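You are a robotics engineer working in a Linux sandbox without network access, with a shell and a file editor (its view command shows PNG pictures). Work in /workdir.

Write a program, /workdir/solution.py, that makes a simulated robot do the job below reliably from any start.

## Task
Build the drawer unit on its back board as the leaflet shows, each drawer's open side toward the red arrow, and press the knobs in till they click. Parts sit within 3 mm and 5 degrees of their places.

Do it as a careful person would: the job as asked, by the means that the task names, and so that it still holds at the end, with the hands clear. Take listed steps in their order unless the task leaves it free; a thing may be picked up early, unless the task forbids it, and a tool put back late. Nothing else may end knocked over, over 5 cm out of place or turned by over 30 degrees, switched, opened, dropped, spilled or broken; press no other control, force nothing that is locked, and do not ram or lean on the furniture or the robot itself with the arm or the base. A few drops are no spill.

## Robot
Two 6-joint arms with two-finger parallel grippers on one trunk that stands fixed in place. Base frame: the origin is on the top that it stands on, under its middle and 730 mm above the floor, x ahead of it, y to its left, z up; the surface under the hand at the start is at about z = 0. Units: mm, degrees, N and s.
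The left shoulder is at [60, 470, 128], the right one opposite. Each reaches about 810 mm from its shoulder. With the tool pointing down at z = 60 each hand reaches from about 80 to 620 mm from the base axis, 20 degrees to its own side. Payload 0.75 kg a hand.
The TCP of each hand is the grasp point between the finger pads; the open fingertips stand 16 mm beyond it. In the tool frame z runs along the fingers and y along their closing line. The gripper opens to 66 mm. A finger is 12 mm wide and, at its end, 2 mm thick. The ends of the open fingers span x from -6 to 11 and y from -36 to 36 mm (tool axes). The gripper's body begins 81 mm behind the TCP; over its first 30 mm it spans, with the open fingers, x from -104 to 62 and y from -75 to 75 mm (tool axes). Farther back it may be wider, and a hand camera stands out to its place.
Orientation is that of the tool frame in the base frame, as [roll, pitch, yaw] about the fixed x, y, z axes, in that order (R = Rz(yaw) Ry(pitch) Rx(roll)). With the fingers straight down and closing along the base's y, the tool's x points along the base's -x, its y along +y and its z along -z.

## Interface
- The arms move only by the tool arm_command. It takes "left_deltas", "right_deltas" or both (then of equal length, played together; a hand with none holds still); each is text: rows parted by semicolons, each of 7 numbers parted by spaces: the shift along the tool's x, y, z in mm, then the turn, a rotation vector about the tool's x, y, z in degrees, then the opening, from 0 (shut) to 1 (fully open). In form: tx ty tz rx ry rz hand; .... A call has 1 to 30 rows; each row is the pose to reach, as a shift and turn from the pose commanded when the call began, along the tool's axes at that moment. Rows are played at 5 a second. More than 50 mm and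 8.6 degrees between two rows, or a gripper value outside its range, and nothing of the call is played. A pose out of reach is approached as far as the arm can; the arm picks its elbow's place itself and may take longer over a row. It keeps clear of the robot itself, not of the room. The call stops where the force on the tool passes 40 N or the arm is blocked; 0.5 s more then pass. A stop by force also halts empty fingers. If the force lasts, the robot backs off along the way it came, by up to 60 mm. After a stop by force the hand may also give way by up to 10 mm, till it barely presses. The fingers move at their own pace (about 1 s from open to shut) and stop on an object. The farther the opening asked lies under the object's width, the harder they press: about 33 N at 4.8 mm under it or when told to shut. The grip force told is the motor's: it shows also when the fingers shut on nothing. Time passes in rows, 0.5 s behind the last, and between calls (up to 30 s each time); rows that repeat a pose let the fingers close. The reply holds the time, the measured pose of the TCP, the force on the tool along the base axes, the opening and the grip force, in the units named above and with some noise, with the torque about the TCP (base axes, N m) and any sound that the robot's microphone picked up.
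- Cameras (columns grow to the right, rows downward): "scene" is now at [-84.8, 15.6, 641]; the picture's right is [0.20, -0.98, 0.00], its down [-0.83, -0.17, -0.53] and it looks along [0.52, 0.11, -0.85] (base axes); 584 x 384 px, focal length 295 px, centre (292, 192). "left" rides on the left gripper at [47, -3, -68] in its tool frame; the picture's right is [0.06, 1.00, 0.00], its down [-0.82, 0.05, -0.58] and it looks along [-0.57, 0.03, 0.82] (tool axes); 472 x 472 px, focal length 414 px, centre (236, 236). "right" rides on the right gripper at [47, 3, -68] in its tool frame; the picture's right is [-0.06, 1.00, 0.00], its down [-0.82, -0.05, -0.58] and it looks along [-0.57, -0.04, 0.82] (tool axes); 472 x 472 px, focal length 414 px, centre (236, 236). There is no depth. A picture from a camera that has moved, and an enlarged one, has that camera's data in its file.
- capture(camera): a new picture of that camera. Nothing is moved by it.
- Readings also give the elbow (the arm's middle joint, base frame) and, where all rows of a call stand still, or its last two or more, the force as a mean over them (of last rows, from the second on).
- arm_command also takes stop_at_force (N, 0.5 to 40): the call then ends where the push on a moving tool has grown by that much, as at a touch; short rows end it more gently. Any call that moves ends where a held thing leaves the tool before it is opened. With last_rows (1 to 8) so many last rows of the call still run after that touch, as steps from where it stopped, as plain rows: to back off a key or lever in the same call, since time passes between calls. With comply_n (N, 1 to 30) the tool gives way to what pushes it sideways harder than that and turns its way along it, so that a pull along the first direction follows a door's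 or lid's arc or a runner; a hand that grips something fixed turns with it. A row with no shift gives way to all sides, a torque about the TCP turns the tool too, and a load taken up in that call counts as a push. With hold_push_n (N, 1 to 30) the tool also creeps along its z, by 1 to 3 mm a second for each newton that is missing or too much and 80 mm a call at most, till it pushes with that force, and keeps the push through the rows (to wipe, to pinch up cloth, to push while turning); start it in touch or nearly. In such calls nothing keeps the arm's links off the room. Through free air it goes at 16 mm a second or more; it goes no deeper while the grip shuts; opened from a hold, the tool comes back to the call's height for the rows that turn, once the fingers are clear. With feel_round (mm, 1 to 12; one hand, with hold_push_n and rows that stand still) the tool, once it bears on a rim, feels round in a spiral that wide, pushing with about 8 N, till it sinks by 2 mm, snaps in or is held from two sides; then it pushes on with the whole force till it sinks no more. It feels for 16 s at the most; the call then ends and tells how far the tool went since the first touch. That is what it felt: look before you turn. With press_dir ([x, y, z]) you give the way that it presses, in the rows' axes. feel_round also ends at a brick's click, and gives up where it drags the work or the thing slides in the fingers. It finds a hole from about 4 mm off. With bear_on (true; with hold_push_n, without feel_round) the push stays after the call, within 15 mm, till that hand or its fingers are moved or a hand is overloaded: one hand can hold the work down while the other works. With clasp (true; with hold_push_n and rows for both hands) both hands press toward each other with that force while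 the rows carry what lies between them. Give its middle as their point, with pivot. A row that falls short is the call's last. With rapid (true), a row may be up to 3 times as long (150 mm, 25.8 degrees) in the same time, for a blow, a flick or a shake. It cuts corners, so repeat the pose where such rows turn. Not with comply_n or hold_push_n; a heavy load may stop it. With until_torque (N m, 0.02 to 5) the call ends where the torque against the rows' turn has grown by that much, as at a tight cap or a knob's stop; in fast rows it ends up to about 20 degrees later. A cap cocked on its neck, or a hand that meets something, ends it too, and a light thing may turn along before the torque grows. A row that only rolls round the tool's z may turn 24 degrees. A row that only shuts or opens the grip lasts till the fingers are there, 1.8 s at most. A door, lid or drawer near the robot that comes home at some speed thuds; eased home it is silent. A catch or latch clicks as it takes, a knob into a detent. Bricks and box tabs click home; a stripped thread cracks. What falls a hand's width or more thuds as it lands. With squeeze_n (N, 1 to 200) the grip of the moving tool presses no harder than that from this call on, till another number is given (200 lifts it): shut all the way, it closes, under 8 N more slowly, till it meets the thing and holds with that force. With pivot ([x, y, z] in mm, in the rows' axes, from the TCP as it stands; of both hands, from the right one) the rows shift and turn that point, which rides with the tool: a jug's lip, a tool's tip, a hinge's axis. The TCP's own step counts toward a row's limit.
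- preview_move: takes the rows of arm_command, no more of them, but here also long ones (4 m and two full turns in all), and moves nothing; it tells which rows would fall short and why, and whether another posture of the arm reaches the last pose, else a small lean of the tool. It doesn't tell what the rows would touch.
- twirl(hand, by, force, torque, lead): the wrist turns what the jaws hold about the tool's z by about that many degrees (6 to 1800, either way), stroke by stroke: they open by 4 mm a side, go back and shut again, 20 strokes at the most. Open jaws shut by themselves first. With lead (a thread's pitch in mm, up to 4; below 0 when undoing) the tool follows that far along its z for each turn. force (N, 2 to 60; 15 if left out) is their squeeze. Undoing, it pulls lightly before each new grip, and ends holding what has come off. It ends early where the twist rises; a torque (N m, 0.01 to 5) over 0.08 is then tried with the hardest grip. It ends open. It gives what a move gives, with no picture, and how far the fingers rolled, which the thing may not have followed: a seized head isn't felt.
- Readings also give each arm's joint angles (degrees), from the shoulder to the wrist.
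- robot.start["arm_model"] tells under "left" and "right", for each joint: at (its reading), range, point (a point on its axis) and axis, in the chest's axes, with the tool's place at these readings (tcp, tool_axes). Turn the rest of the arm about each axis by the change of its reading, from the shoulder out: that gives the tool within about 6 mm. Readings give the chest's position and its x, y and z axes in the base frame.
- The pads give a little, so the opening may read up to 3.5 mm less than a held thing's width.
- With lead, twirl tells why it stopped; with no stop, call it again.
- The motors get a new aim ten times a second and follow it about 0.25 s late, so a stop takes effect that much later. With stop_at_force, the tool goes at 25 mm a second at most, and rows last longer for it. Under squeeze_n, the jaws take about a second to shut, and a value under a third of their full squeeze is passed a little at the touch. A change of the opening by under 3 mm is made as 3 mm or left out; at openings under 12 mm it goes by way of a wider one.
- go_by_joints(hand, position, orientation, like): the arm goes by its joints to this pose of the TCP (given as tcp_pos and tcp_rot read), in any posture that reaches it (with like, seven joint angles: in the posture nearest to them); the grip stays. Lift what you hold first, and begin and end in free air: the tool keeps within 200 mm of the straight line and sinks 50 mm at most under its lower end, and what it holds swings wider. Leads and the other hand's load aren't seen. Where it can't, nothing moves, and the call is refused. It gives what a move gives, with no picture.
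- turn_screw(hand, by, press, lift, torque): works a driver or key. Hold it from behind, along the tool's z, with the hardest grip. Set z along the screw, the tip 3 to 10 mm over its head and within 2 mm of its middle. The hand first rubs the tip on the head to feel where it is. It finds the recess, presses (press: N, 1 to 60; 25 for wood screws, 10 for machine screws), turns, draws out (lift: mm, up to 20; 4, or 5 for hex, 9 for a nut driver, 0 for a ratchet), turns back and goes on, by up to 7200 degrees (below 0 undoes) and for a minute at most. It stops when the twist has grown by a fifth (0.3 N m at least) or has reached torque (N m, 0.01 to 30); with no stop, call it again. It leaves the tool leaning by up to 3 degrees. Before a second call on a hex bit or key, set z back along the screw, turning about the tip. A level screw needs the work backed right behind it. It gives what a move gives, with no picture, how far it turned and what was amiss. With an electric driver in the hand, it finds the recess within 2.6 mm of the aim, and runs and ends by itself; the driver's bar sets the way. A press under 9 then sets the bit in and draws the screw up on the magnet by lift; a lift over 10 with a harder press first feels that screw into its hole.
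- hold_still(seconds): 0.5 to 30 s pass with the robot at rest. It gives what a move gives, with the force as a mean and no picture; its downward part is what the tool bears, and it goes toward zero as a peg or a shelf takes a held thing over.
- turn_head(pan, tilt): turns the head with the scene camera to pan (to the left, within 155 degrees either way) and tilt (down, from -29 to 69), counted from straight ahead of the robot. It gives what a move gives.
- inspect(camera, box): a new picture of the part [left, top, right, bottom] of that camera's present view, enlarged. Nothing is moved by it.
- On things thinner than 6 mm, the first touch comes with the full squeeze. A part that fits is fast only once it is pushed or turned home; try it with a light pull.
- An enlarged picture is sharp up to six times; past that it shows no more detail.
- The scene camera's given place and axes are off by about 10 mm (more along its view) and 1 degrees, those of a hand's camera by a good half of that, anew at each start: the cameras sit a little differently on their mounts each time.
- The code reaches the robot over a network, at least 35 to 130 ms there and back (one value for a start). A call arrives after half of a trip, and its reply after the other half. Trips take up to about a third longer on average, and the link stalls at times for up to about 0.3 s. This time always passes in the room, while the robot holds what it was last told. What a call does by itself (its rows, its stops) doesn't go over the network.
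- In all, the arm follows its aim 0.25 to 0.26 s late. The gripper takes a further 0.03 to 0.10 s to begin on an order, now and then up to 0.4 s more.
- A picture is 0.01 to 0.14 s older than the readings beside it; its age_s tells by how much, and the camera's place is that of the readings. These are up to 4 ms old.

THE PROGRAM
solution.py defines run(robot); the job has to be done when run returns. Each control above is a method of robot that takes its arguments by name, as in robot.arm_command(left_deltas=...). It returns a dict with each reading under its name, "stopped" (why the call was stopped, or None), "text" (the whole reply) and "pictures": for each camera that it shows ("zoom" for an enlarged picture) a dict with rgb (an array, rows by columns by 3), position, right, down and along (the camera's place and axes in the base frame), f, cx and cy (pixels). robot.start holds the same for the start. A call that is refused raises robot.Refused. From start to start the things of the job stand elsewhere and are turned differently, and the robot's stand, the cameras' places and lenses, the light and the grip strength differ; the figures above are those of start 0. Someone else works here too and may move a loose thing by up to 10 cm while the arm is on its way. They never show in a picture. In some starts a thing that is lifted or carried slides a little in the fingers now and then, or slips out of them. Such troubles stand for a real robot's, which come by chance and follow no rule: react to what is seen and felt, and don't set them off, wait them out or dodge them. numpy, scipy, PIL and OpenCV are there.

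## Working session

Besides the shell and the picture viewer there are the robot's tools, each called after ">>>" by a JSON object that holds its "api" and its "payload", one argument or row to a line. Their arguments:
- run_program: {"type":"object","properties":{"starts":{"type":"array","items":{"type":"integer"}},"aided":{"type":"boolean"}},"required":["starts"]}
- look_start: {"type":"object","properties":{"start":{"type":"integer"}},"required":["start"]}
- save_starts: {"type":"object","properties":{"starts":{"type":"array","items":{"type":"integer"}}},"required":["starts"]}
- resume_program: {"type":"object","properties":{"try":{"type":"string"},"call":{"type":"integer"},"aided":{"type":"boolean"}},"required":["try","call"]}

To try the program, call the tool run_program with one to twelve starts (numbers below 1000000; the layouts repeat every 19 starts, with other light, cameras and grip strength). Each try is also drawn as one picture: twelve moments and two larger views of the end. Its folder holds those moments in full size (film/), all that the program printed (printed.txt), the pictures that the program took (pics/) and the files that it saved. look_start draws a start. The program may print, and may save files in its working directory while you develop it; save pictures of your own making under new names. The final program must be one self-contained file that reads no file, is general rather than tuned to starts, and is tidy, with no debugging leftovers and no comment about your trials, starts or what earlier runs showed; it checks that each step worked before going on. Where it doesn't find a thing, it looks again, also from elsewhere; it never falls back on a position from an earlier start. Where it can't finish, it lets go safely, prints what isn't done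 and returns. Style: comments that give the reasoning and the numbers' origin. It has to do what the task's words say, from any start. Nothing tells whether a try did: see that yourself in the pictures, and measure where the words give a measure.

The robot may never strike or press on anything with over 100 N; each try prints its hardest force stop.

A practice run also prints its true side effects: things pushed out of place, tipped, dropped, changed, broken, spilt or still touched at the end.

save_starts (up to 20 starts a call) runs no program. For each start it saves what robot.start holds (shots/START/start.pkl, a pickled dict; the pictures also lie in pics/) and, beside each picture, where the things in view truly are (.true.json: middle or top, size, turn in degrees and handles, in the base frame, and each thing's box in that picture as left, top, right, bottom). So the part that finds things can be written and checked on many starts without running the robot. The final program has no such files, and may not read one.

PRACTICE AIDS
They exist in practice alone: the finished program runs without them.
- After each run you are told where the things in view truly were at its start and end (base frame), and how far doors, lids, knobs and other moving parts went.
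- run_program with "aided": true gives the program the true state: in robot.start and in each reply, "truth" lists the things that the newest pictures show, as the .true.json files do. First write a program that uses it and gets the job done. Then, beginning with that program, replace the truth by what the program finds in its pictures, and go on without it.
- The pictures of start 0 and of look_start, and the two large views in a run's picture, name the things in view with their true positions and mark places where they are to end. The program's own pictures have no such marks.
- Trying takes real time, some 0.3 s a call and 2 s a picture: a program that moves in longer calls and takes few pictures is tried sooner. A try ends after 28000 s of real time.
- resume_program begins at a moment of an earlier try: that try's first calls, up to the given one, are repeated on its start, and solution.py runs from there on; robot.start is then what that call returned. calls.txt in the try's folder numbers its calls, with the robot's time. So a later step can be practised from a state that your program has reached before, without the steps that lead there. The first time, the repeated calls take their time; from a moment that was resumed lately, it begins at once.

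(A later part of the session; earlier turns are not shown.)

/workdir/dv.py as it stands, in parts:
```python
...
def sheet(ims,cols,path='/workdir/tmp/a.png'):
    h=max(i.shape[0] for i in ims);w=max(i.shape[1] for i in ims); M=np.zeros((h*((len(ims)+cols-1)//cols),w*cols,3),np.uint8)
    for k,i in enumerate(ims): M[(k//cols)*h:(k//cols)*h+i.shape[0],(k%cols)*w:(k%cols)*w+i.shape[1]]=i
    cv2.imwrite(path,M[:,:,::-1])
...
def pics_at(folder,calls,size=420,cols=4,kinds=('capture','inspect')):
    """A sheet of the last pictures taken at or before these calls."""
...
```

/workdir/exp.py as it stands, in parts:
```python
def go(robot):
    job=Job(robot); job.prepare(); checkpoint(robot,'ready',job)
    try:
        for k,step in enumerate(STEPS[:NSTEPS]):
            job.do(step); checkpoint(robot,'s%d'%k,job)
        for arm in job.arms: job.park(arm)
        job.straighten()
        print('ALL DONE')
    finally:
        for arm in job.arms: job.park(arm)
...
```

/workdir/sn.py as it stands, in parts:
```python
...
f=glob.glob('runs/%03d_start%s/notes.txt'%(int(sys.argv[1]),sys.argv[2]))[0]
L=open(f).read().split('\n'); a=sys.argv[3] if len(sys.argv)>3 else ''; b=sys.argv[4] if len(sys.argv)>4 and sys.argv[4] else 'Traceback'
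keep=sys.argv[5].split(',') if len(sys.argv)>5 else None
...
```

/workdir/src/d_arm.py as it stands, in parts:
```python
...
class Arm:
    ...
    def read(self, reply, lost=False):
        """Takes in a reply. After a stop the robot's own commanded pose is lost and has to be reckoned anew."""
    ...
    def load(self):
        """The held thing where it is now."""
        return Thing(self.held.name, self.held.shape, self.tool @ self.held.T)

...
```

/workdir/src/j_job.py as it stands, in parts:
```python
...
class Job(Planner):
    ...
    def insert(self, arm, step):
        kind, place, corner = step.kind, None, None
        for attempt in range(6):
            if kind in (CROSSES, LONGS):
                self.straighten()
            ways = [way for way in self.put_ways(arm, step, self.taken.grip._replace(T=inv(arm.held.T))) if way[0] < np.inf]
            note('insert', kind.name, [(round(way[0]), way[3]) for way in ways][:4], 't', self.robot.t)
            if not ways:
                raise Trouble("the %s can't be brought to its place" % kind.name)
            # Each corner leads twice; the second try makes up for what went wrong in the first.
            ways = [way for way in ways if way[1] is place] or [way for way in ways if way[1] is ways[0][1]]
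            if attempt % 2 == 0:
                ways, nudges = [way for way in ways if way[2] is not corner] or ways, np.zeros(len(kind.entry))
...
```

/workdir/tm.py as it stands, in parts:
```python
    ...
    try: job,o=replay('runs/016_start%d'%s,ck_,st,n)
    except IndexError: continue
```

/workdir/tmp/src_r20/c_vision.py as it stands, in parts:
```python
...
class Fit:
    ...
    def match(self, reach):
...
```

>>> {"api": "run_program", "payload": {
  "starts": [22,24,37,20,26,33]
}}

```text
start 22: the program ran to its end; ended at 907 s after 576 calls; force stops 0; side effects: none; picture: runs/021_start22/film.png
truly, at the start (base frame, mm): grooved back board middle [317.0, 131.0, 9.0], turned -76.0 degrees; short divider middle [207.0, 385.0, 46.0], turned -90.0 degrees; short divider middle [248.0, 385.0, 46.0], turned -90.0 degrees; long divider middle [289.0, 385.0, 46.0], turned -90.0 degrees; cross board middle [330.0, 385.0, 50.0], turned -90.0 degrees; cross board middle [371.0, 385.0, 50.0], turned -90.0 degrees; side board middle [412.0, 385.0, 50.0], turned -90.0 degrees; side board middle [453.0, 385.0, 50.0], turned -90.0 degrees; pale drawer middle [111.0, 35.0, 44.0], turned -71.0 degrees; dark drawer middle [98.0, -83.0, 44.0], turned 20.0 degrees; pale drawer middle [232.0, -109.0, 44.0], turned -104.0 degrees; dark drawer middle [332.0, -86.0, 44.0], turned -108.0 degrees; pale drawer middle [420.0, -55.0, 44.0], turned -96.0 degrees; dark drawer middle [420.0, -152.0, 44.0], turned -98.0 degrees; brass knob middle [210.0, -215.0, 23.0], turned 90.0 degrees; brass knob middle [161.0, -257.0, 9.0], turned -119.0 degrees
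truly, at the end (base frame, mm): grooved back board middle [311.0, 137.0, 9.0], turned -74.0 degrees; short divider middle [307.0, 103.0, 56.0], turned 16.0 degrees; short divider middle [289.0, 165.0, 56.0], turned 16.0 degrees; long divider middle [298.0, 134.0, 56.0], turned -74.0 degrees; cross board middle [353.0, 150.0, 52.0], turned 106.0 degrees; cross board middle [243.0, 118.0, 52.0], turned -74.0 degrees; side board middle [271.0, 229.0, 52.0], turned -164.0 degrees; side board middle [326.0, 39.0, 52.0], turned 16.0 degrees; pale drawer middle [254.0, 188.0, 62.0], turned -74.0 degrees; dark drawer middle [272.0, 126.0, 62.0], turned -74.0 degrees; pale drawer middle [325.0, 142.0, 62.0], turned -74.0 degrees; dark drawer middle [307.0, 203.0, 62.0], turned -74.0 degrees; pale drawer middle [458.0, 39.0, 30.0], turned 1.0 degrees; dark drawer middle [342.0, 80.0, 62.0], turned -74.0 degrees; brass knob middle [210.0, -215.0, 23.0], turned 90.0 degrees; brass knob middle [161.0, -257.0, 9.0], turned -119.0 degrees
Trouble('a drawer could not be put in')
real 1549 sim 907 calls 576

start 24: the program ran to its end; ended at 352 s after 252 calls; force stops 0; side effects: none; picture: runs/021_start24/film.png
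truly, at the start (base frame, mm): grooved back board middle [207.0, 114.0, 9.0], turned -1.0 degrees; short divider middle [207.0, 385.0, 46.0], turned -90.0 degrees; short divider middle [248.0, 385.0, 46.0], turned -90.0 degrees; long divider middle [289.0, 385.0, 46.0], turned -90.0 degrees; cross board middle [330.0, 385.0, 50.0], turned -90.0 degrees; cross board middle [371.0, 385.0, 50.0], turned -90.0 degrees; side board middle [412.0, 385.0, 50.0], turned -90.0 degrees; side board middle [453.0, 385.0, 50.0], turned -90.0 degrees; pale drawer middle [229.0, -49.0, 44.0], turned -85.0 degrees; dark drawer middle [125.0, -79.0, 44.0], turned -62.0 degrees; pale drawer middle [291.0, -165.0, 44.0], turned -106.0 degrees; dark drawer middle [380.0, 28.0, 44.0], turned -75.0 degrees; pale drawer middle [480.0, -43.0, 44.0], turned -119.0 degrees; dark drawer middle [361.0, -62.0, 44.0], turned 4.0 degrees; brass knob middle [210.0, -215.0, 23.0], turned 90.0 degrees; brass knob middle [273.0, -297.0, 9.0], turned 46.0 degrees
truly, at the end (base frame, mm): grooved back board middle [240.0, 145.0, 9.0], turned -24.0 degrees; short divider middle [207.0, 385.0, 46.0], turned -90.0 degrees; short divider middle [248.0, 385.0, 46.0], turned -90.0 degrees; long divider middle [289.0, 385.0, 46.0], turned -90.0 degrees; cross board middle [330.0, 385.0, 50.0], turned -90.0 degrees; cross board middle [258.0, 187.0, 52.0], turned 156.0 degrees; side board middle [144.0, 174.0, 52.0], turned -114.0 degrees; side board middle [326.0, 95.0, 52.0], turned 66.0 degrees; pale drawer middle [229.0, -49.0, 44.0], turned -85.0 degrees; dark drawer middle [125.0, -79.0, 44.0], turned -62.0 degrees; pale drawer middle [291.0, -165.0, 44.0], turned -106.0 degrees; dark drawer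 middle [380.0, 28.0, 44.0], turned -75.0 degrees; pale drawer middle [480.0, -43.0, 44.0], turned -119.0 degrees; dark drawer middle [361.0, -62.0, 44.0], turned 4.0 degrees; brass knob middle [210.0, -215.0, 23.0], turned 90.0 degrees; brass knob middle [273.0, -297.0, 9.0], turned 46.0 degrees
Trouble('a cross board could not be put in')
real 539 sim 337 calls 252

start 37: the program ran to its end; ended at 1236 s after 678 calls; force stops 0; side effects: none; picture: runs/021_start37/film.png
truly, at the start (base frame, mm): grooved back board middle [190.0, 159.0, 9.0], turned -168.0 degrees; short divider middle [207.0, 385.0, 46.0], turned -90.0 degrees; short divider middle [248.0, 385.0, 46.0], turned -90.0 degrees; long divider middle [289.0, 385.0, 46.0], turned -90.0 degrees; cross board middle [330.0, 385.0, 50.0], turned -90.0 degrees; cross board middle [371.0, 385.0, 50.0], turned -90.0 degrees; side board middle [412.0, 385.0, 50.0], turned -90.0 degrees; side board middle [453.0, 385.0, 50.0], turned -90.0 degrees; pale drawer middle [204.0, -25.0, 44.0], turned -94.0 degrees; dark drawer middle [203.0, -130.0, 44.0], turned -83.0 degrees; pale drawer middle [325.0, -151.0, 44.0], turned -65.0 degrees; dark drawer middle [372.0, 39.0, 44.0], turned -90.0 degrees; pale drawer middle [342.0, -56.0, 44.0], turned -78.0 degrees; dark drawer middle [450.0, -97.0, 44.0], turned -100.0 degrees; brass knob middle [173.0, -246.0, 9.0], turned -96.0 degrees; brass knob middle [250.0, -300.0, 9.0], turned 39.0 degrees
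truly, at the end (base frame, mm): grooved back board middle [225.0, 177.0, 9.0], turned 165.0 degrees; short divider middle [197.0, 198.0, 56.0], turned -105.0 degrees; short divider middle [258.0, 181.0, 56.0], turned -105.0 degrees; long divider middle [228.0, 189.0, 56.0], turned 165.0 degrees; cross board middle [213.0, 134.0, 52.0], turned -15.0 degrees; cross board middle [243.0, 244.0, 52.0], turned 165.0 degrees; side board middle [324.0, 164.0, 52.0], turned 75.0 degrees; side board middle [130.0, 216.0, 52.0], turned -105.0 degrees; pale drawer middle [221.0, 163.0, 62.0], turned 165.0 degrees; dark drawer middle [159.0, 180.0, 62.0], turned 165.0 degrees; pale drawer middle [172.0, 232.0, 62.0], turned 165.0 degrees; dark drawer middle [282.0, 146.0, 62.0], turned 165.0 degrees; pale drawer middle [296.0, 199.0, 62.0], turned 165.0 degrees; dark drawer middle [235.0, 216.0, 62.0], turned 165.0 degrees; brass knob middle [177.0, -40.0, 9.0], turned -60.0 degrees; brass knob middle [250.0, -300.0, 9.0], turned 39.0 degrees
Trouble('a knob could not be put in')
real 1979 sim 1236 calls 678

start 20: the program ran to its end; ended at 1638 s after 945 calls; force stops 0; side effects: none; picture: runs/021_start20/film.png
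truly, at the start (base frame, mm): grooved back board middle [235.0, 129.0, 9.0], turned -173.0 degrees; short divider middle [207.0, 385.0, 46.0], turned -90.0 degrees; short divider middle [248.0, 385.0, 46.0], turned -90.0 degrees; long divider middle [289.0, 385.0, 46.0], turned -90.0 degrees; cross board middle [330.0, 385.0, 50.0], turned -90.0 degrees; cross board middle [371.0, 385.0, 50.0], turned -90.0 degrees; side board middle [412.0, 385.0, 50.0], turned -90.0 degrees; side board middle [453.0, 385.0, 50.0], turned -90.0 degrees; pale drawer middle [212.0, -47.0, 44.0], turned -94.0 degrees; dark drawer middle [135.0, -109.0, 44.0], turned -101.0 degrees; pale drawer middle [262.0, -151.0, 44.0], turned -121.0 degrees; dark drawer middle [300.0, -35.0, 44.0], turned -55.0 degrees; pale drawer middle [435.0, 23.0, 44.0], turned -76.0 degrees; dark drawer middle [463.0, -159.0, 44.0], turned -96.0 degrees; brass knob middle [169.0, -244.0, 9.0], turned -54.0 degrees; brass knob middle [165.0, -281.0, 9.0], turned 92.0 degrees
truly, at the end (base frame, mm): grooved back board middle [249.0, 136.0, 9.0], turned -172.0 degrees; long divider middle [246.0, 148.0, 56.0], turned -172.0 degrees; cross board middle [254.0, 91.0, 52.0], turned 8.0 degrees; cross board middle [238.0, 205.0, 52.0], turned -172.0 degrees; side board middle [149.0, 134.0, 52.0], turned -82.0 degrees; side board middle [345.0, 162.0, 52.0], turned 98.0 degrees; pale drawer middle [250.0, 122.0, 62.0], turned -172.0 degrees; dark drawer middle [187.0, 113.0, 62.0], turned -172.0 degrees; pale drawer middle [180.0, 166.0, 62.0], turned -172.0 degrees; dark drawer middle [313.0, 130.0, 62.0], turned -172.0 degrees; pale drawer middle [305.0, 184.0, 62.0], turned -172.0 degrees; dark drawer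 middle [242.0, 175.0, 62.0], turned -172.0 degrees; brass knob middle [305.0, 189.0, 112.0], turned 23.0 degrees; brass knob middle [186.0, 117.0, 112.0], turned -59.0 degrees; brass knob middle [313.0, 135.0, 112.0], turned -117.0 degrees; brass knob middle [464.0, -227.0, 31.0], turned 105.0 degrees
Trouble('a knob could not be put in')
real 2472 sim 1638 calls 945

start 26: the program ran to its end; ended at 946 s after 537 calls; force stops 0; side effects: cab knob3 is still touched; picture: runs/021_start26/film.png
truly, at the start (base frame, mm): grooved back board middle [318.0, 129.0, 9.0], turned -93.0 degrees; short divider middle [207.0, 385.0, 46.0], turned -90.0 degrees; short divider middle [248.0, 385.0, 46.0], turned -90.0 degrees; long divider middle [289.0, 385.0, 46.0], turned -90.0 degrees; cross board middle [330.0, 385.0, 50.0], turned -90.0 degrees; cross board middle [371.0, 385.0, 50.0], turned -90.0 degrees; side board middle [412.0, 385.0, 50.0], turned -90.0 degrees; side board middle [453.0, 385.0, 50.0], turned -90.0 degrees; pale drawer middle [168.0, 64.0, 44.0], turned -94.0 degrees; dark drawer middle [176.0, -92.0, 44.0], turned -109.0 degrees; pale drawer middle [335.0, -156.0, 44.0], turned 59.0 degrees; dark drawer middle [269.0, -58.0, 44.0], turned -113.0 degrees; pale drawer middle [375.0, -54.0, 44.0], turned -105.0 degrees; dark drawer middle [469.0, -148.0, 44.0], turned -92.0 degrees; brass knob middle [210.0, -215.0, 23.0], turned 90.0 degrees; brass knob middle [215.0, -290.0, 9.0], turned -114.0 degrees
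truly, at the end (base frame, mm): grooved back board middle [318.0, 133.0, 9.0], turned -92.0 degrees; short divider middle [305.0, 102.0, 56.0], turned -2.0 degrees; short divider middle [307.0, 165.0, 56.0], turned -2.0 degrees; long divider middle [306.0, 133.0, 56.0], turned -92.0 degrees; cross board middle [363.0, 131.0, 52.0], turned 88.0 degrees; cross board middle [249.0, 136.0, 52.0], turned -92.0 degrees; side board middle [310.0, 232.0, 52.0], turned 178.0 degrees; side board middle [302.0, 34.0, 52.0], turned -2.0 degrees; pale drawer middle [333.0, 132.0, 62.0], turned -92.0 degrees; dark drawer middle [336.0, 196.0, 62.0], turned -92.0 degrees; pale drawer middle [276.0, 71.0, 62.0], turned -92.0 degrees; dark drawer middle [331.0, 69.0, 62.0], turned -92.0 degrees; pale drawer middle [281.0, 198.0, 62.0], turned -92.0 degrees; dark drawer middle [280.0, 135.0, 62.0], turned -92.0 degrees; brass knob middle [331.0, 196.0, 112.0], turned 30.0 degrees; brass knob middle [326.0, 69.0, 112.0], turned -88.0 degrees
Trouble('a knob could not be put in')
real 1553 sim 944 calls 537

start 33: the program ran to its end; ended at 1117 s after 604 calls; force stops 0; side effects: cab knob2 is still touched; picture: runs/021_start33/film.png
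truly, at the start (base frame, mm): grooved back board middle [186.0, 56.0, 9.0], turned 3.0 degrees; short divider middle [207.0, 335.0, 46.0], turned -90.0 degrees; short divider middle [248.0, 335.0, 46.0], turned -90.0 degrees; long divider middle [289.0, 335.0, 46.0], turned -90.0 degrees; cross board middle [330.0, 335.0, 50.0], turned -90.0 degrees; cross board middle [371.0, 335.0, 50.0], turned -90.0 degrees; side board middle [412.0, 335.0, 50.0], turned -90.0 degrees; side board middle [453.0, 335.0, 50.0], turned -90.0 degrees; pale drawer middle [215.0, -117.0, 44.0], turned -87.0 degrees; dark drawer middle [211.0, -207.0, 44.0], turned -84.0 degrees; pale drawer middle [307.0, -183.0, 44.0], turned -91.0 degrees; dark drawer middle [293.0, -100.0, 44.0], turned -73.0 degrees; pale drawer middle [383.0, -39.0, 44.0], turned -117.0 degrees; dark drawer middle [375.0, -175.0, 44.0], turned -89.0 degrees; brass knob middle [174.0, -281.0, 9.0], turned -132.0 degrees; brass knob middle [168.0, -322.0, 9.0], turned -7.0 degrees
truly, at the end (base frame, mm): grooved back board middle [278.0, 108.0, 9.0], turned 4.0 degrees; short divider middle [311.0, 98.0, 56.0], turned 94.0 degrees; short divider middle [247.0, 93.0, 56.0], turned 94.0 degrees; long divider middle [279.0, 95.0, 56.0], turned 5.0 degrees; cross board middle [274.0, 152.0, 52.0], turned -176.0 degrees; cross board middle [283.0, 38.0, 52.0], turned 5.0 degrees; side board middle [175.0, 87.0, 52.0], turned -86.0 degrees; side board middle [377.0, 103.0, 52.0], turned 94.0 degrees; pale drawer middle [276.0, 122.0, 62.0], turned 5.0 degrees; dark drawer middle [281.0, 68.0, 62.0], turned 5.0 degrees; pale drawer middle [216.0, 63.0, 62.0], turned 4.0 degrees; dark drawer middle [340.0, 128.0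, 62.0], turned 5.0 degrees; pale drawer middle [345.0, 74.0, 62.0], turned 5.0 degrees; dark drawer middle [212.0, 117.0, 62.0], turned 4.0 degrees; brass knob middle [174.0, -281.0, 9.0], turned -132.0 degrees; brass knob middle [293.0, -473.0, 247.0], turned 90.0 degrees
Trouble('a knob could not be put in')
real 1759 sim 1115 calls 604
```

```bash
cd /workdir && cat > dg.py <<'EOF'
import sys,re,glob
# dg.py run [starts]: one-line-per-step digest
for f in sorted(glob.glob('runs/%03d_start*/notes.txt'%int(sys.argv[1]))):
    s=f.split('start')[1].split('/')[0]
    if len(sys.argv)>2 and s not in sys.argv[2:]: continue
    out='== '+s; last=None; rep=0
    for l in open(f):
        if l.startswith('plan'):
            m=re.match(r"plan (\w+).*? (inf|[\d.]+) (None|\('(\w).*?\]\), (\d+), (\d+), (False|array))",l)
            out+=' | %s%s'%({'side':'S','cross':'C','long':'L','short':'Sh','drawer':'D','knob':'K'}[m.group(1)], ':none' if m.group(3)=='None' else '(%s%s%s)'%(m.group(4),m.group(5) if m.group(5)!='0' else '','>' if m.group(7)=='array' else ''))
        elif l.startswith('insert'): out+=' i'
        elif l.startswith('  FAULT'): out+='F%s%s'%(l.split()[1],'+' if float(l.split()[2])>0 else '-')
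        elif l.startswith('  played'): out+='.'
        elif l.startswith('  pressed'): out+='p' if 'False' in l else 'P'
        elif l.startswith('straighten'): out+=' STR'+re.sub(r'\s+',' ',l[10:]).rstrip()
        elif l.startswith('draw ') and 'inf' not in l: out+=' draw'
        elif l.startswith('TROUBLE'):
            t=re.sub(r' t [\d.]+ call \d+','',l[8:].strip())[:75]
            out+=' !!' if t==last else '\n   T[%s @%s]'%(t,l.split()[-1]); last=t
        elif l.startswith('checkpoint'): last=None
        elif l.startswith(('Traceback','ValueError','TypeError','IndexError','AttributeError','KeyError')): out+=' '+l.strip()[:80]*(not l.startswith('Traceback'))
    print(out)
EOF
python3 dg.py 21
```

```text
Traceback (most recent call last):
  File "/workdir/dg.py", line 10, in <module>
    out+=' | %s%s'%({'side':'S','cross':'C','long':'L','short':'Sh','drawer':'D','knob':'K'}[m.group(1)], ':none' if m.group(3)=='None' else '(%s%s%s)'%(m.group(4),m.group(5) if m.group(5)!='0' else '','>' if m.group(7)=='array' else ''))
                                                                                             ^^^^^^^
AttributeError: 'NoneType' object has no attribute 'group'
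```

```bash
cd /workdir && python3 - <<'EOF'
s=open('dg.py').read()
s=s.replace("(\\d+), (\\d+), (False|array))","(\\d+), ([\\d.]+), (False|array))")
open('dg.py','w').write(s)
EOF
python3 dg.py 21
```

```text
== 20 draw | S(l) i. | S(l) i. | C(l) i...... | C(l) i...... | L(l) i...... | Sh(l) i.... | Sh(l) i.... | D(l20) i.. | D(l20) i.. | D(l40) i.. | D(l10) i.. | D(r>) | D(l) i.. | D(l50)
   T[the left arm stopped: stopped in row 1 (left hand): the held thing left the @429] | D(l40) i.. | K(r15) i.F0+ i.P | K(r45)
   T[the right arm stopped: stopped in row 7 (right hand): the held thing left t @510] | K(r45) i.P | K(r15)
   T[the right arm stopped: a row was out of reach @568] | K(r15) !! | K(r15) !! | K(r15) i.P | K(r>) | K(l45) i.P | K(r20>) | K(l40) i.P | K:none
   T[no knob is to be seen @808] | K:none !! | K:none !! | K:none !! | K:none !! 
== 22 | S(l) i.F0+ i. | S(l) i. | C(l) i....... | C(l) i...... | L(l) i...... | Sh(l) i.... | Sh(l) i.F0- i.... | D(l30) i.. | D(l20) i.. | D(r60) i.. | D(l30)
   T[the left arm stopped: stopped in row 7 (left hand): the held thing left the @376] | D(l20) i.. | D(r50) i.. | D:none
   T[no drawer is to be seen @457] | D:none !! | D:none !! | D:none !! | D:none !! 
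== 24 draw | S(l) i. | S(l) i. | C(l)
   T[the left arm stopped: stopped in row 4 (left hand): the held thing left the @105] | C(l) i...... STR [-0.1 6.51] left i...... | C:none
   T[no cross board is to be seen @204] | C:none !! | C:none !! | C:none !! | C:none !! 
== 26 | S(l) i. | S(l) i. | C(l) i...... | C(l) i...... | L(l) i...... | Sh(l) i.... | Sh(l) i.F0- i.... | D(l20) i.. | D(l10) i.. | D(l10) i.. | D(l30) i.. | D(r40) i.. | D(r20) i.. | K(l45) i.P | K(r50) i.P | K(r15) i.P | K(r>) | K(l15) i
   T[the knob can't be brought to its place @532] i !! i !! i !! i !! 
== 33 draw | S(l) i. | S(l) i. | C(l) i...... | C(l) i........ | L(l) STR [0.22 6.39] left i...... | Sh(l) i.... | Sh(l) i..F1+ i.... | D(r30) i... | D(l20) i.. | D(l20) i.. | D(r20) i.. | D(r>) | D(l10) i.. | D(l40) i.. | K(r45) i.P | K(r45) i.P | K(r>) | K(r40) i.P | K(r) i
   T[the knob can't be brought to its place @598] i !! i !! i !! i !! 
== 37 draw draw | S(l) i. | S(l) i. | C(l) i.F0+ i.F0+ i...... | C(l) i....... | L(l) i.F0- i...... | Sh(l) i...... | Sh(l) i.... | D(l20) i.. | D(l20) i.. | D(l40) i.. | D(l20) i.. | D(r30>) | D(l10) i.. | D(l40) i.. | K(r50) i.P | K(r50) i.P | K(r50) i.P | K(r>) | K(l15) i.P | K(r>)
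   T[the right hand can't reach a pose @673] !! !! !! !! 
```

```bash
cd /workdir && python3 - <<'EOF'
from dv import *
for s in (20,22,24):
    log=pickle.load(open(f'runs/021_start{s}/calls.pkl','rb'))
    for i,(n,name,k,r) in enumerate(log):
        if r.get('stopped') and 'left the tool' in r['stopped']:
            side='left' if 'left_deltas' in k else 'right'
            for n,name,k,r in log[i-4:i+1]:
                if name=='arm_command':
                    print(s,n,r['t'],len(k[side+'_deltas'].split(';')),r[side+'_tcp_pos'],r[side+'_grip_width'],r.get('heard'),(r['stopped'] or '')[:20])
            print()
EOF
for s in 20 22 24; do echo $s; awk '/^plan/{printf "\n%s %s:",$2,$3} /^  held/{gsub(/[][]/," "); printf " %.0f",$4}' runs/021_start$s/notes.txt | cut -c1-100 | paste -sd'|' | cut -c1-900; done
```

```text
20 426 708.7 8 [272.5, -139.1, 103.1] 66.0 None 
20 427 710.5 6 [272.5, -139.1, 103.2] 50.6 None 
20 428 711.7 3 [271.8, -137.4, 125.2] 51.4 None 
20 429 712.6 9 [271.9, -138.0, 134.3] 0.0 None stopped in row 1 (le

20 507 847.9 8 [351.4, -199.5, 33.9] 30.4 None 
20 508 849.7 6 [351.6, -199.6, 34.2] 16.4 None 
20 509 850.9 3 [351.4, -199.6, 56.8] 16.4 None 
20 510 853.1 9 [352.6, -198.5, 173.2] 0.0 thud stopped in row 7 (ri

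22 373 605.3 8 [413.9, -51.7, 84.2] 65.9 None 
22 374 607.0 6 [413.9, -51.9, 84.7] 50.6 None 
22 375 608.2 3 [414.4, -52.3, 108.4] 50.6 None 
22 376 610.2 8 [407.3, -38.5, 225.2] 0.0 thud stopped in row 7 (le

24 102 165.3 8 [332.3, 386.5, 74.8] 26.5 None 
24 103 167.1 6 [332.3, 386.4, 74.9] 11.3 None 
24 104 168.3 3 [332.6, 386.8, 96.1] 11.3 None 
24 105 170.1 8 [332.2, 387.1, 172.8] 0.0 None stopped in row 4 (le

20
|side board: -0 -0 -0 -0|side board: -0 -1 -1 -1|cross board: -0 -0 -0 -0 -0 -0 -0 0 0|cross board: -1 -0 -0 -1 -1 -1 -1 -1 -1|long divider: -0 -0 -0 -0 -1 -1 -1 -1 -0|short divider: -0 -0 -0 -0 -0 -0 -0|short divider: -0 -0 3 3 3 3 3|drawer dark: -2 -2 -2 -2 -2|drawer pale: -2 -2 -2 -2 -2|drawer dark: -2 -2 -2 -2 -2|drawer pale: -2 -2 -2 -2 -2|drawer dark: 1 1|drawer dark: -1 -2 -2 -2 -2|drawer pale:|drawer pale: -2 -2 -2 -2 -2|knob None: -1 -1 -1 -1 -1 -1 -1 -1|knob None:|knob None: -0 -0 -0 -0|knob None:|knob None:|knob None:|knob None: 1 1 1 3|knob None: -0 -0|knob None: -2 -2 -2 -2|knob None: -0 2|knob None: -1 -1 -1 -1|knob None:|knob None:|knob None:|knob None:|knob None:
22
|side board: -2 -2 -2 -3 -2 -2 -2 -2|side board: -2 -2 -2 -2|cross board: -0 -0 -0 -1 -0 -0 -1 -0 -0 -1|cross board: 1 2 2 2 1 2 2 1 1|long divider: 1 1 1 1 1 1 1 1 0|short divider: -0 -1 -1 -1 -0 0 0|short divider: 0 -1 -2 -3 -1 -2 -2 -2 -1 -1 -0|drawer dark: -2 -2 -2 -2 -2|drawer pale: 0 0 0 0 0|drawer dark: -2 -2 -2 -2 -2|drawer pale:|drawer pale: 1 0 0 0 0|drawer dark: -3 -3 -3 -3 -3|drawer pale:|drawer pale:|drawer pale:|drawer pale:|drawer pale:
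24
|side board: -1 -1 -1 -1|side board: 1 1 1 1|cross board:|cross board: -1 -1 -1 -0 -1 -1 -1 -1 -1 3 6 6 6 6 6 6 6 6 6|cross board:|cross board:|cross board:|cross board:|cross board:
```

```bash
cd /workdir && python3 - <<'EOF'
from dv import *
ims=pics_at('runs/021_start22',[374],400,kinds=('capture',))+pics_at('runs/021_start22',[392],400,kinds=('inspect',))+pics_at('runs/021_start20',[509],400,kinds=('capture',))
im=cv2.imread(sorted(glob.glob('runs/021_start22/film/*'))[-1])[:,:,::-1]; print(sorted(glob.glob('runs/021_start22/film/*'))[-3:],im.shape)
sheet(ims+[cv2.resize(im,None,fx=600/im.shape[1],fy=600/im.shape[1])],2)
EOF
```

```text
['runs/021_start22/film/09_700s.png', 'runs/021_start22/film/10_786s.png', 'runs/021_start22/film/11_907s.png'] (400, 640, 3)
```

View /workdir/tmp/a.png

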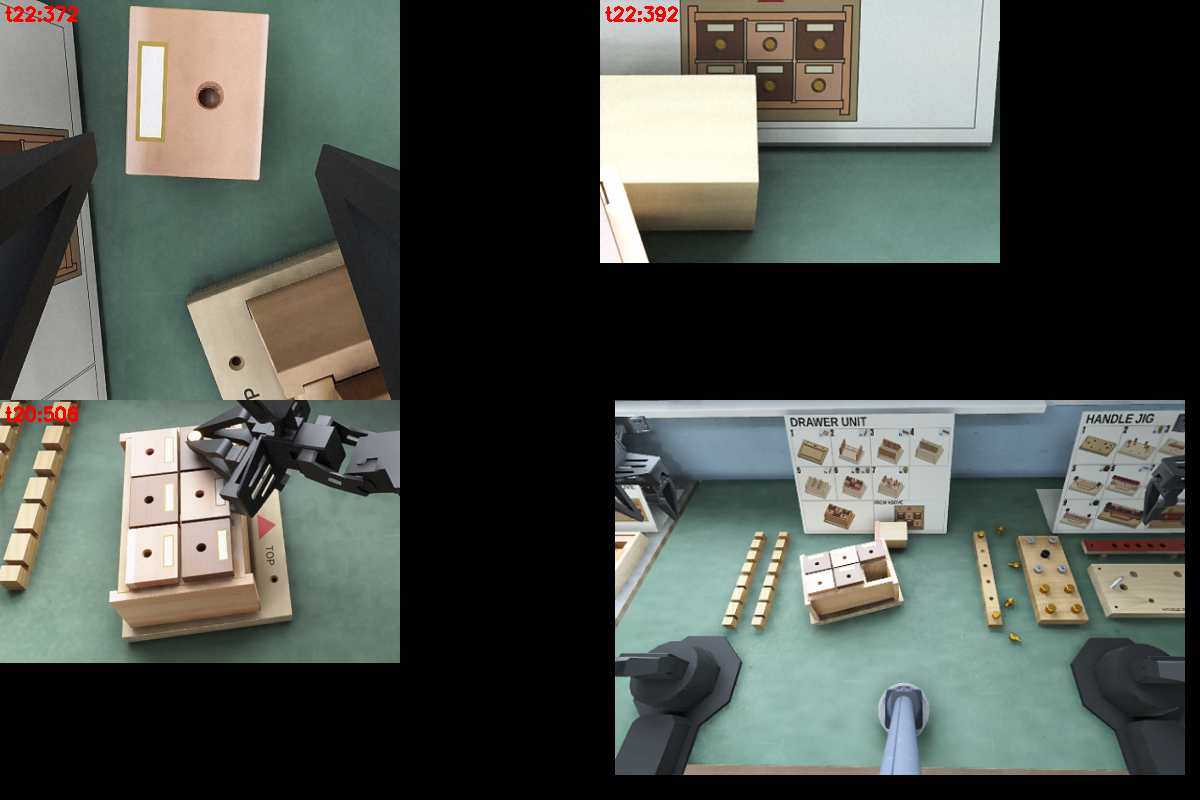

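```bash
cd /workdir; wc -l src/*; cat build.sh; cat exp.py; cat src/a_geom.py src/b_shapes.py
```

```text
    69 src/a_geom.py
   206 src/b_shapes.py
   259 src/c_vision.py
   247 src/d_arm.py
   261 src/e_rig.py
    82 src/f_find.py
   170 src/g_kinds.py
   166 src/h_survey.py
   154 src/i_plan.py
   380 src/j_job.py
  1994 total
#!/bin/bash
# build.sh [exp.py]: with an argument, a development build
cd /workdir
if [ -n "$1" ]; then cat src/[a-y]_*.py devrec.py "$1" > solution.py; else cat src/[a-z]_*.py > solution.py; fi
python3 -m py_compile solution.py && wc -l solution.py
def go(robot):
    job=Job(robot); job.prepare(); checkpoint(robot,'ready',job)
    try:
        for k,step in enumerate(STEPS[:NSTEPS]):
            job.do(step); checkpoint(robot,'s%d'%k,job)
        for arm in job.arms: job.park(arm)
        job.straighten()
        print('ALL DONE')
    finally:
        for arm in job.arms: job.park(arm)
NSTEPS=19
from collections import namedtuple
from functools import lru_cache
from itertools import product

import numpy as np
import cv2
from scipy.ndimage import gaussian_filter1d
from scipy.optimize import least_squares
from scipy.spatial.transform import Rotation

# ---------------------------------------------------------------- poses
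# A pose is a 4 x 4 matrix; lengths are in mm, angles in degrees.


def pose(position=(0, 0, 0), rotation=np.eye(3)):
    T = np.eye(4)
    T[:3, :3], T[:3, 3] = rotation, position
    return T


def shift(x=0.0, y=0.0, z=0.0):
    return pose((x, y, z))


def turn(x=0.0, y=0.0, z=0.0):
    """The pose of a rotation vector."""
    return pose(rotation=cv2.Rodrigues(np.radians([x, y, z]))[0])


def inv(T):
    return pose(-T[:3, :3].T @ T[:3, 3], T[:3, :3].T)


def apply(T, points):
    return np.asarray(points, float) @ T[:3, :3].T + T[:3, 3]


def to_step(T):
    """Shift and rotation vector of a pose, as six numbers."""
    return np.r_[T[:3, 3], Rotation.from_matrix(T[:3, :3]).as_rotvec(degrees=True)]


def from_step(step):
    return shift(*step[:3]) @ turn(*step[3:])


def unit(v):
    v = np.asarray(v, float)
    return v / np.maximum(np.linalg.norm(v, axis=-1, keepdims=True), 1e-12)


def wrap(angle):
    return (angle + 180.0) % 360.0 - 180.0


def heading(T):
    return np.degrees(np.arctan2(T[1, 0], T[0, 0]))


def lean(T):
    """How far the z axis of a pose stands off the vertical."""
    return np.degrees(np.arccos(np.clip(T[2, 2], -1, 1)))


def flat(x, y, yaw, z=0.0):
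    return shift(x, y, z) @ turn(z=yaw)


DOWN = turn(y=180)      # the tool pointing down, its camera looking along the base's x


# ---------------------------------------------------------------- the kit's shapes
class Shape:
    """The edges that a camera can see of a thing, and boxes that stand for its bulk."""

    def __init__(self):
        self.samples = np.zeros((0, 13))    # point, direction, the two faces' normals, rounding (-1: smooth)
        self.boxes = []

    def edge(self, a, b, first, second, rounding=0.0, margin=1.2, spacing=1.5):
        a, b = np.array(a, float), np.array(b, float)
        length = np.linalg.norm(b - a)
        margin = min(margin, 0.35 * length)
        along = np.linspace(margin, length - margin, max(5, int(length / spacing)))
        rest = np.r_[unit(b - a), first, second, rounding]
        rows = np.c_[a + along[:, None] * rest[:3], np.tile(rest, (len(along), 1))]
        self.samples = np.r_[self.samples, rows]
        return self

    def prism(self, outline, low, high, frame=np.eye(4), rounding=0.0):
        """The edges of an anticlockwise outline, drawn out along the frame's z."""
        corners = np.array(outline, float)
        sides = unit(np.roll(corners, -1, 0) - corners)
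        normals = np.c_[sides[:, 1], -sides[:, 0], 0 * sides[:, 0]] @ frame[:3, :3].T
        for i, (a, b) in enumerate(zip(corners, np.roll(corners, -1, 0))):
            for z, up in ((low, -1), (high, 1)):
                self.edge(apply(frame, [*a, z]), apply(frame, [*b, z]), normals[i], up * frame[:3, 2], rounding)
            if sides[i - 1, 0] * sides[i, 1] > sides[i - 1, 1] * sides[i, 0]:       # an outer corner
                self.edge(apply(frame, [*a, low]), apply(frame, [*a, high]), normals[i - 1], normals[i], rounding)
        return self

    def mark(self, outline, z):
        """A figure that is painted on a face that looks up."""
        for a, b in zip(outline, outline[1:] + outline[:1]):
            self.edge([*a, z], [*b, z], UP, UP, margin=0.8, spacing=1.0)
        return self

    def ring(self, x, y, z, radius, count=24):
        angles = np.radians(np.arange(count) * 360 / count)
        out, zero = np.c_[np.cos(angles), np.sin(angles), 0 * angles], np.zeros((count, 1))
        rows = np.c_[[x, y, z] + radius * out, np.cross(UP, out), zero + UP, zero + UP, zero]
        self.samples = np.r_[self.samples, rows]
        return self

    def lathe(self, profile, count=36):
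        """A body turned about z from (radius, z) corners. Its lengthwise edges count only as outlines."""
        corners = np.array(profile, float)
        sides = unit(np.diff(corners, axis=0))
        normals = np.r_[[-UP], np.c_[sides[:, 1], 0 * sides[:, 1], -sides[:, 0]], [UP]]
        points = np.c_[corners[:, 0], 0 * corners[:, 0], corners[:, 1]]
        section, before, after = Shape(), turn(z=-180 / count), turn(z=180 / count)
        for k, point in enumerate(points):
            if k and sides[k - 1, 1] > 0:
                section.edge(points[k - 1], point, apply(before, normals[k]), apply(after, normals[k]), -1, 0.5, 0.8)
            if np.cross(normals[k + 1], normals[k])[1] > 0:     # an outer corner
                section.samples = np.r_[section.samples, [[*point, 0, 1, 0, *normals[k], *normals[k + 1], 0]]]
        for k in range(count):
            turned = apply(turn(z=k * 360 / count), section.samples[:, :12].reshape(-1, 3)).reshape(-1, 12)
            self.samples = np.r_[self.samples, np.c_[turned, section.samples[:, 12]]]
        return self

    def box(self, low, high):
        self.boxes.append(np.sort(np.array([low, high], float), axis=0))
        return self

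    def block(self, x, y, low, high):
        return self.prism(rectangle(x, y), low, high, rounding=0.6).box([-x, -y, low], [x, y, high])

    def add(self, shape, T=np.eye(4)):
        """Takes in a shape that stands square to this one."""
        directions = (shape.samples[:, 3:12].reshape(-1, 3) @ T[:3, :3].T).reshape(-1, 9)
        self.samples = np.r_[self.samples, np.c_[apply(T, shape.samples[:, :3]), directions, shape.samples[:, 12]]]
        for box in shape.boxes:
            self.box(*apply(T, box))
        return self

    @lru_cache(maxsize=None)
    def corners(self):
        return np.array([[box[i, 0], box[j, 1], box[k, 2]] for box in self.boxes for i, j, k in np.ndindex(2, 2, 2)])

    @lru_cache(maxsize=None)
    def cloud(self, spacing=12.0):
        """Points all over the boxes' faces."""
        points = []
        for low, high in self.boxes:
            counts = np.ceil((high - low) / spacing).astype(int)
            grid = np.indices(counts + 1).reshape(3, -1).T / counts
            points.append(low + (high - low) * grid[((grid == 0) | (grid == 1)).any(1)])
        return np.concatenate(points)


def rectangle(x, y, middle=(0, 0)):
    return [(middle[0] + i * x, middle[1] + j * y) for i, j in ((-1, -1), (1, -1), (1, 1), (-1, 1))]


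UP = np.array([0.0, 0.0, 1.0])

# All sizes were measured on the kit's parts in enlarged pictures. The unit's frame lies on the back
# board's upper face, in the middle between the grooves: x along the cross boards, y toward the arrow.
BACK_THICK, GROOVE_DEPTH, WALL_TOP = 18.0, 8.0, 75.0
SIDE_X, CROSS_Y, DIVIDER_X = 99.0, 57.0, 32.0
PLAY = 0.25             # on each side of a board in its groove


def back_board_shape():
    shape = Shape().prism(rectangle(115, 92.5, (0, 12.5)), -BACK_THICK, 0, rounding=0.6)
    inner, outer, end = SIDE_X - 6 - PLAY, SIDE_X + 6 + PLAY, 71 + PLAY
    near, far = CROSS_Y - 6 - PLAY, CROSS_Y + 6 + PLAY
    for s in (1, -1):
        shape.edge([s * outer, -end, 0], [s * outer, end, 0], UP, [-s, 0, 0])
        shape.edge([s * inner, -near, 0], [s * inner, near, 0], UP, [s, 0, 0])
        shape.edge([-inner, s * near, 0], [inner, s * near, 0], UP, [0, s, 0])
        shape.edge([-inner, s * far, 0], [inner, s * far, 0], UP, [0, -s, 0])
        for t in (1, -1):
            shape.edge([s * inner, t * end, 0], [s * outer, t * end, 0], UP, [0, -t, 0])
            shape.edge([s * inner, t * far, 0], [s * inner, t * end, 0], UP, [s, 0, 0])
        shape.box([s * outer, -80, -GROOVE_DEPTH], [s * 115, 105, 0])
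        shape.box([-inner, s * far, -GROOVE_DEPTH], [inner, s * end, 0])
    shape.box([-115, end, -GROOVE_DEPTH], [115, 105, 0]).box([-115, -80, -GROOVE_DEPTH], [115, -end, 0])
    shape.box([-inner, -near, -GROOVE_DEPTH], [inner, near, 0])
    shape.box([-115, -80, -BACK_THICK], [115, 105, -GROOVE_DEPTH])
    return shape.mark([(-17.3, 76.5), (17.3, 76.5), (0, 97.7)], 0)


# A board's frame lies in the middle of its lower edge: x along it, z up, its grooves on the side of +y.
def grooved_shape(length, grooves):
    outline = [(-length / 2, -6), (length / 2, -6), (length / 2, 6)]
    for middle, width in sorted(grooves, reverse=True):
        a, b = middle + width / 2 + PLAY, middle - width / 2 - PLAY
        outline += [(a, 6), (a, 2.25), (b, 2.25), (b, 6)]
    shape = Shape().prism(outline + [(-length / 2, 6)], 0, 83, rounding=0.6)
    ends = [p[0] for p in outline[2:] if p[1] == 6] + [-length / 2]
    for a, b in zip(ends[::2], ends[1::2]):
        shape.box([a, 2.25, 0], [b, 6, 83])
    return shape.box([-length / 2, -6, 0], [length / 2, 2.25, 83])


def divider_shape(length, slots, from_top):
    """A 6 mm board with slots through half its height."""
    half, lower, upper, shape = length / 2, [], [], Shape()
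    cuts = [x + s * (3 + PLAY) for x in slots for s in (-1, 1)]
    for a, b in zip(cuts[::2], cuts[1::2]):
        if from_top:
            upper = [(b, 75), (b, 37.25), (a, 37.25), (a, 75)] + upper
        else:
            lower += [(a, 0), (a, 37.75), (b, 37.75), (b, 0)]
    for a, b in zip([-half] + cuts[1::2], cuts[::2] + [half]):
        shape.box([a, -3, 0], [b, 3, 75])
    shape.box([-half, -3, 0 if from_top else 37.75], [half, 3, 37.25 if from_top else 75])
    outline = [(-half, 0)] + lower + [(half, 0), (half, 75)] + upper + [(-half, 75)]
    return shape.prism(outline, -3, 3, turn(x=90), rounding=0.6)


BACK_BOARD = back_board_shape()
SIDE_BOARD = grooved_shape(142, [(-CROSS_Y, 12), (0, 6), (CROSS_Y, 12)])
CROSS_BOARD = grooved_shape(193, [(-DIVIDER_X, 6), (DIVIDER_X, 6)])
LONG_DIVIDER = divider_shape(193, [-DIVIDER_X, DIVIDER_X], True)
SHORT_DIVIDER = divider_shape(109, [0], False)

# The rack holds the boards upright, 8 mm above the table and 41 mm apart.
RACK_ORDER = [("short divider", SHORT_DIVIDER)] * 2 + [("long divider", LONG_DIVIDER)] \
    + [("cross board", CROSS_BOARD)] * 2 + [("side board", SIDE_BOARD)] * 2
RACK_PLACES = [flat(41 * (k - 3), 0, -90, 8) for k in range(7)]
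RACK = Shape()
for (_, board), place in zip(RACK_ORDER, RACK_PLACES):
    RACK.add(board, place)
RAILS = Shape().box([-148, -45, 0], [148, -25, 30]).box([-148, 25, 0], [148, 45, 30])

# A drawer stands on its back, with its front up; its label and its open side lie toward +y.
FRONT_LOW, FRONT_TOP, HOLE_Y = 75.5, 88.5, -5.0
DRAWER_FRONT = Shape().mark(rectangle(30.3, 25.3), FRONT_TOP).mark(rectangle(16.5, 4.05, (0, 16.65)), FRONT_TOP) \
    .ring(0, HOLE_Y, FRONT_TOP, 5.1)
DRAWER = Shape().block(28.5, 23.5, 0, FRONT_LOW).block(30.5, 25.5, FRONT_LOW, FRONT_TOP) \
    .mark(rectangle(16.5, 4.05, (0, 16.65)), FRONT_TOP).ring(0, HOLE_Y, FRONT_TOP, 5.1)

# A knob's frame lies at the tip of its 8 mm peg, z toward its head.
PEG, KNOB_TOP, KNOB_RADIUS = 8.0, 26.0, 9.0
KNOB = Shape().lathe([(3, 0), (4, 1), (4, 8), (6, 8), (5, 14), (8, 14), (9, 15), (9, 24), (7, 26)]) \
    .box([-6.3, -6.3, 15], [6.3, 6.3, 25]).box([-8.3, -3.4, 15], [8.3, 3.4, 25]).box([-3.4, -8.3, 15], [3.4, 8.3, 25]) \
    .box([-2.8, -2.8, 1], [2.8, 2.8, 15])
LYING = shift(z=KNOB_RADIUS) @ turn(y=-90) @ shift(z=-13)       # a knob on its side, its peg toward +x
STANDING = shift(z=10)                                          # a knob in the strip

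# In N, from the volumes of the wood and the brass.
WEIGHTS = {"side board": 0.65, "cross board": 0.85, "long divider": 0.4, "short divider": 0.2, "drawer": 0.6, "knob": 0.3}

# What stands about: the knobs' strip, the tray of the kit next door, the leaflet and the cameras' pole.
STRIP = Shape().block(145, 16, 0, 17)
for k in range(6):
    STRIP.ring(50 * k - 125, 0, 17, 5.2)
TRAY = Shape().block(130, 55, 0, 23).box([-120, -45, 23], [120, 45, 42])
LEAFLET_LEAN = turn(y=30)
LEAFLET = Shape().prism(rectangle(0.5, 211, (0.5, 0)), 0, 305).box([0, -211, 0], [1, 211, 305])
POLE = Shape().box([-48, -48, 0], [48, 48, 20])
for z in range(0, 400, 80):         # it leans back to the head's axis, 160 mm behind its foot
    POLE.box([-45 - 0.27 * z, -25, z], [25 - 0.27 * z, 25, z + 80])


class Thing:
    def __init__(self, name, shape, T):
        self.name, self.shape, self.T, self.colour = name, shape, T, None

    @property
    def corners(self):
        return apply(self.T, self.shape.corners())
```

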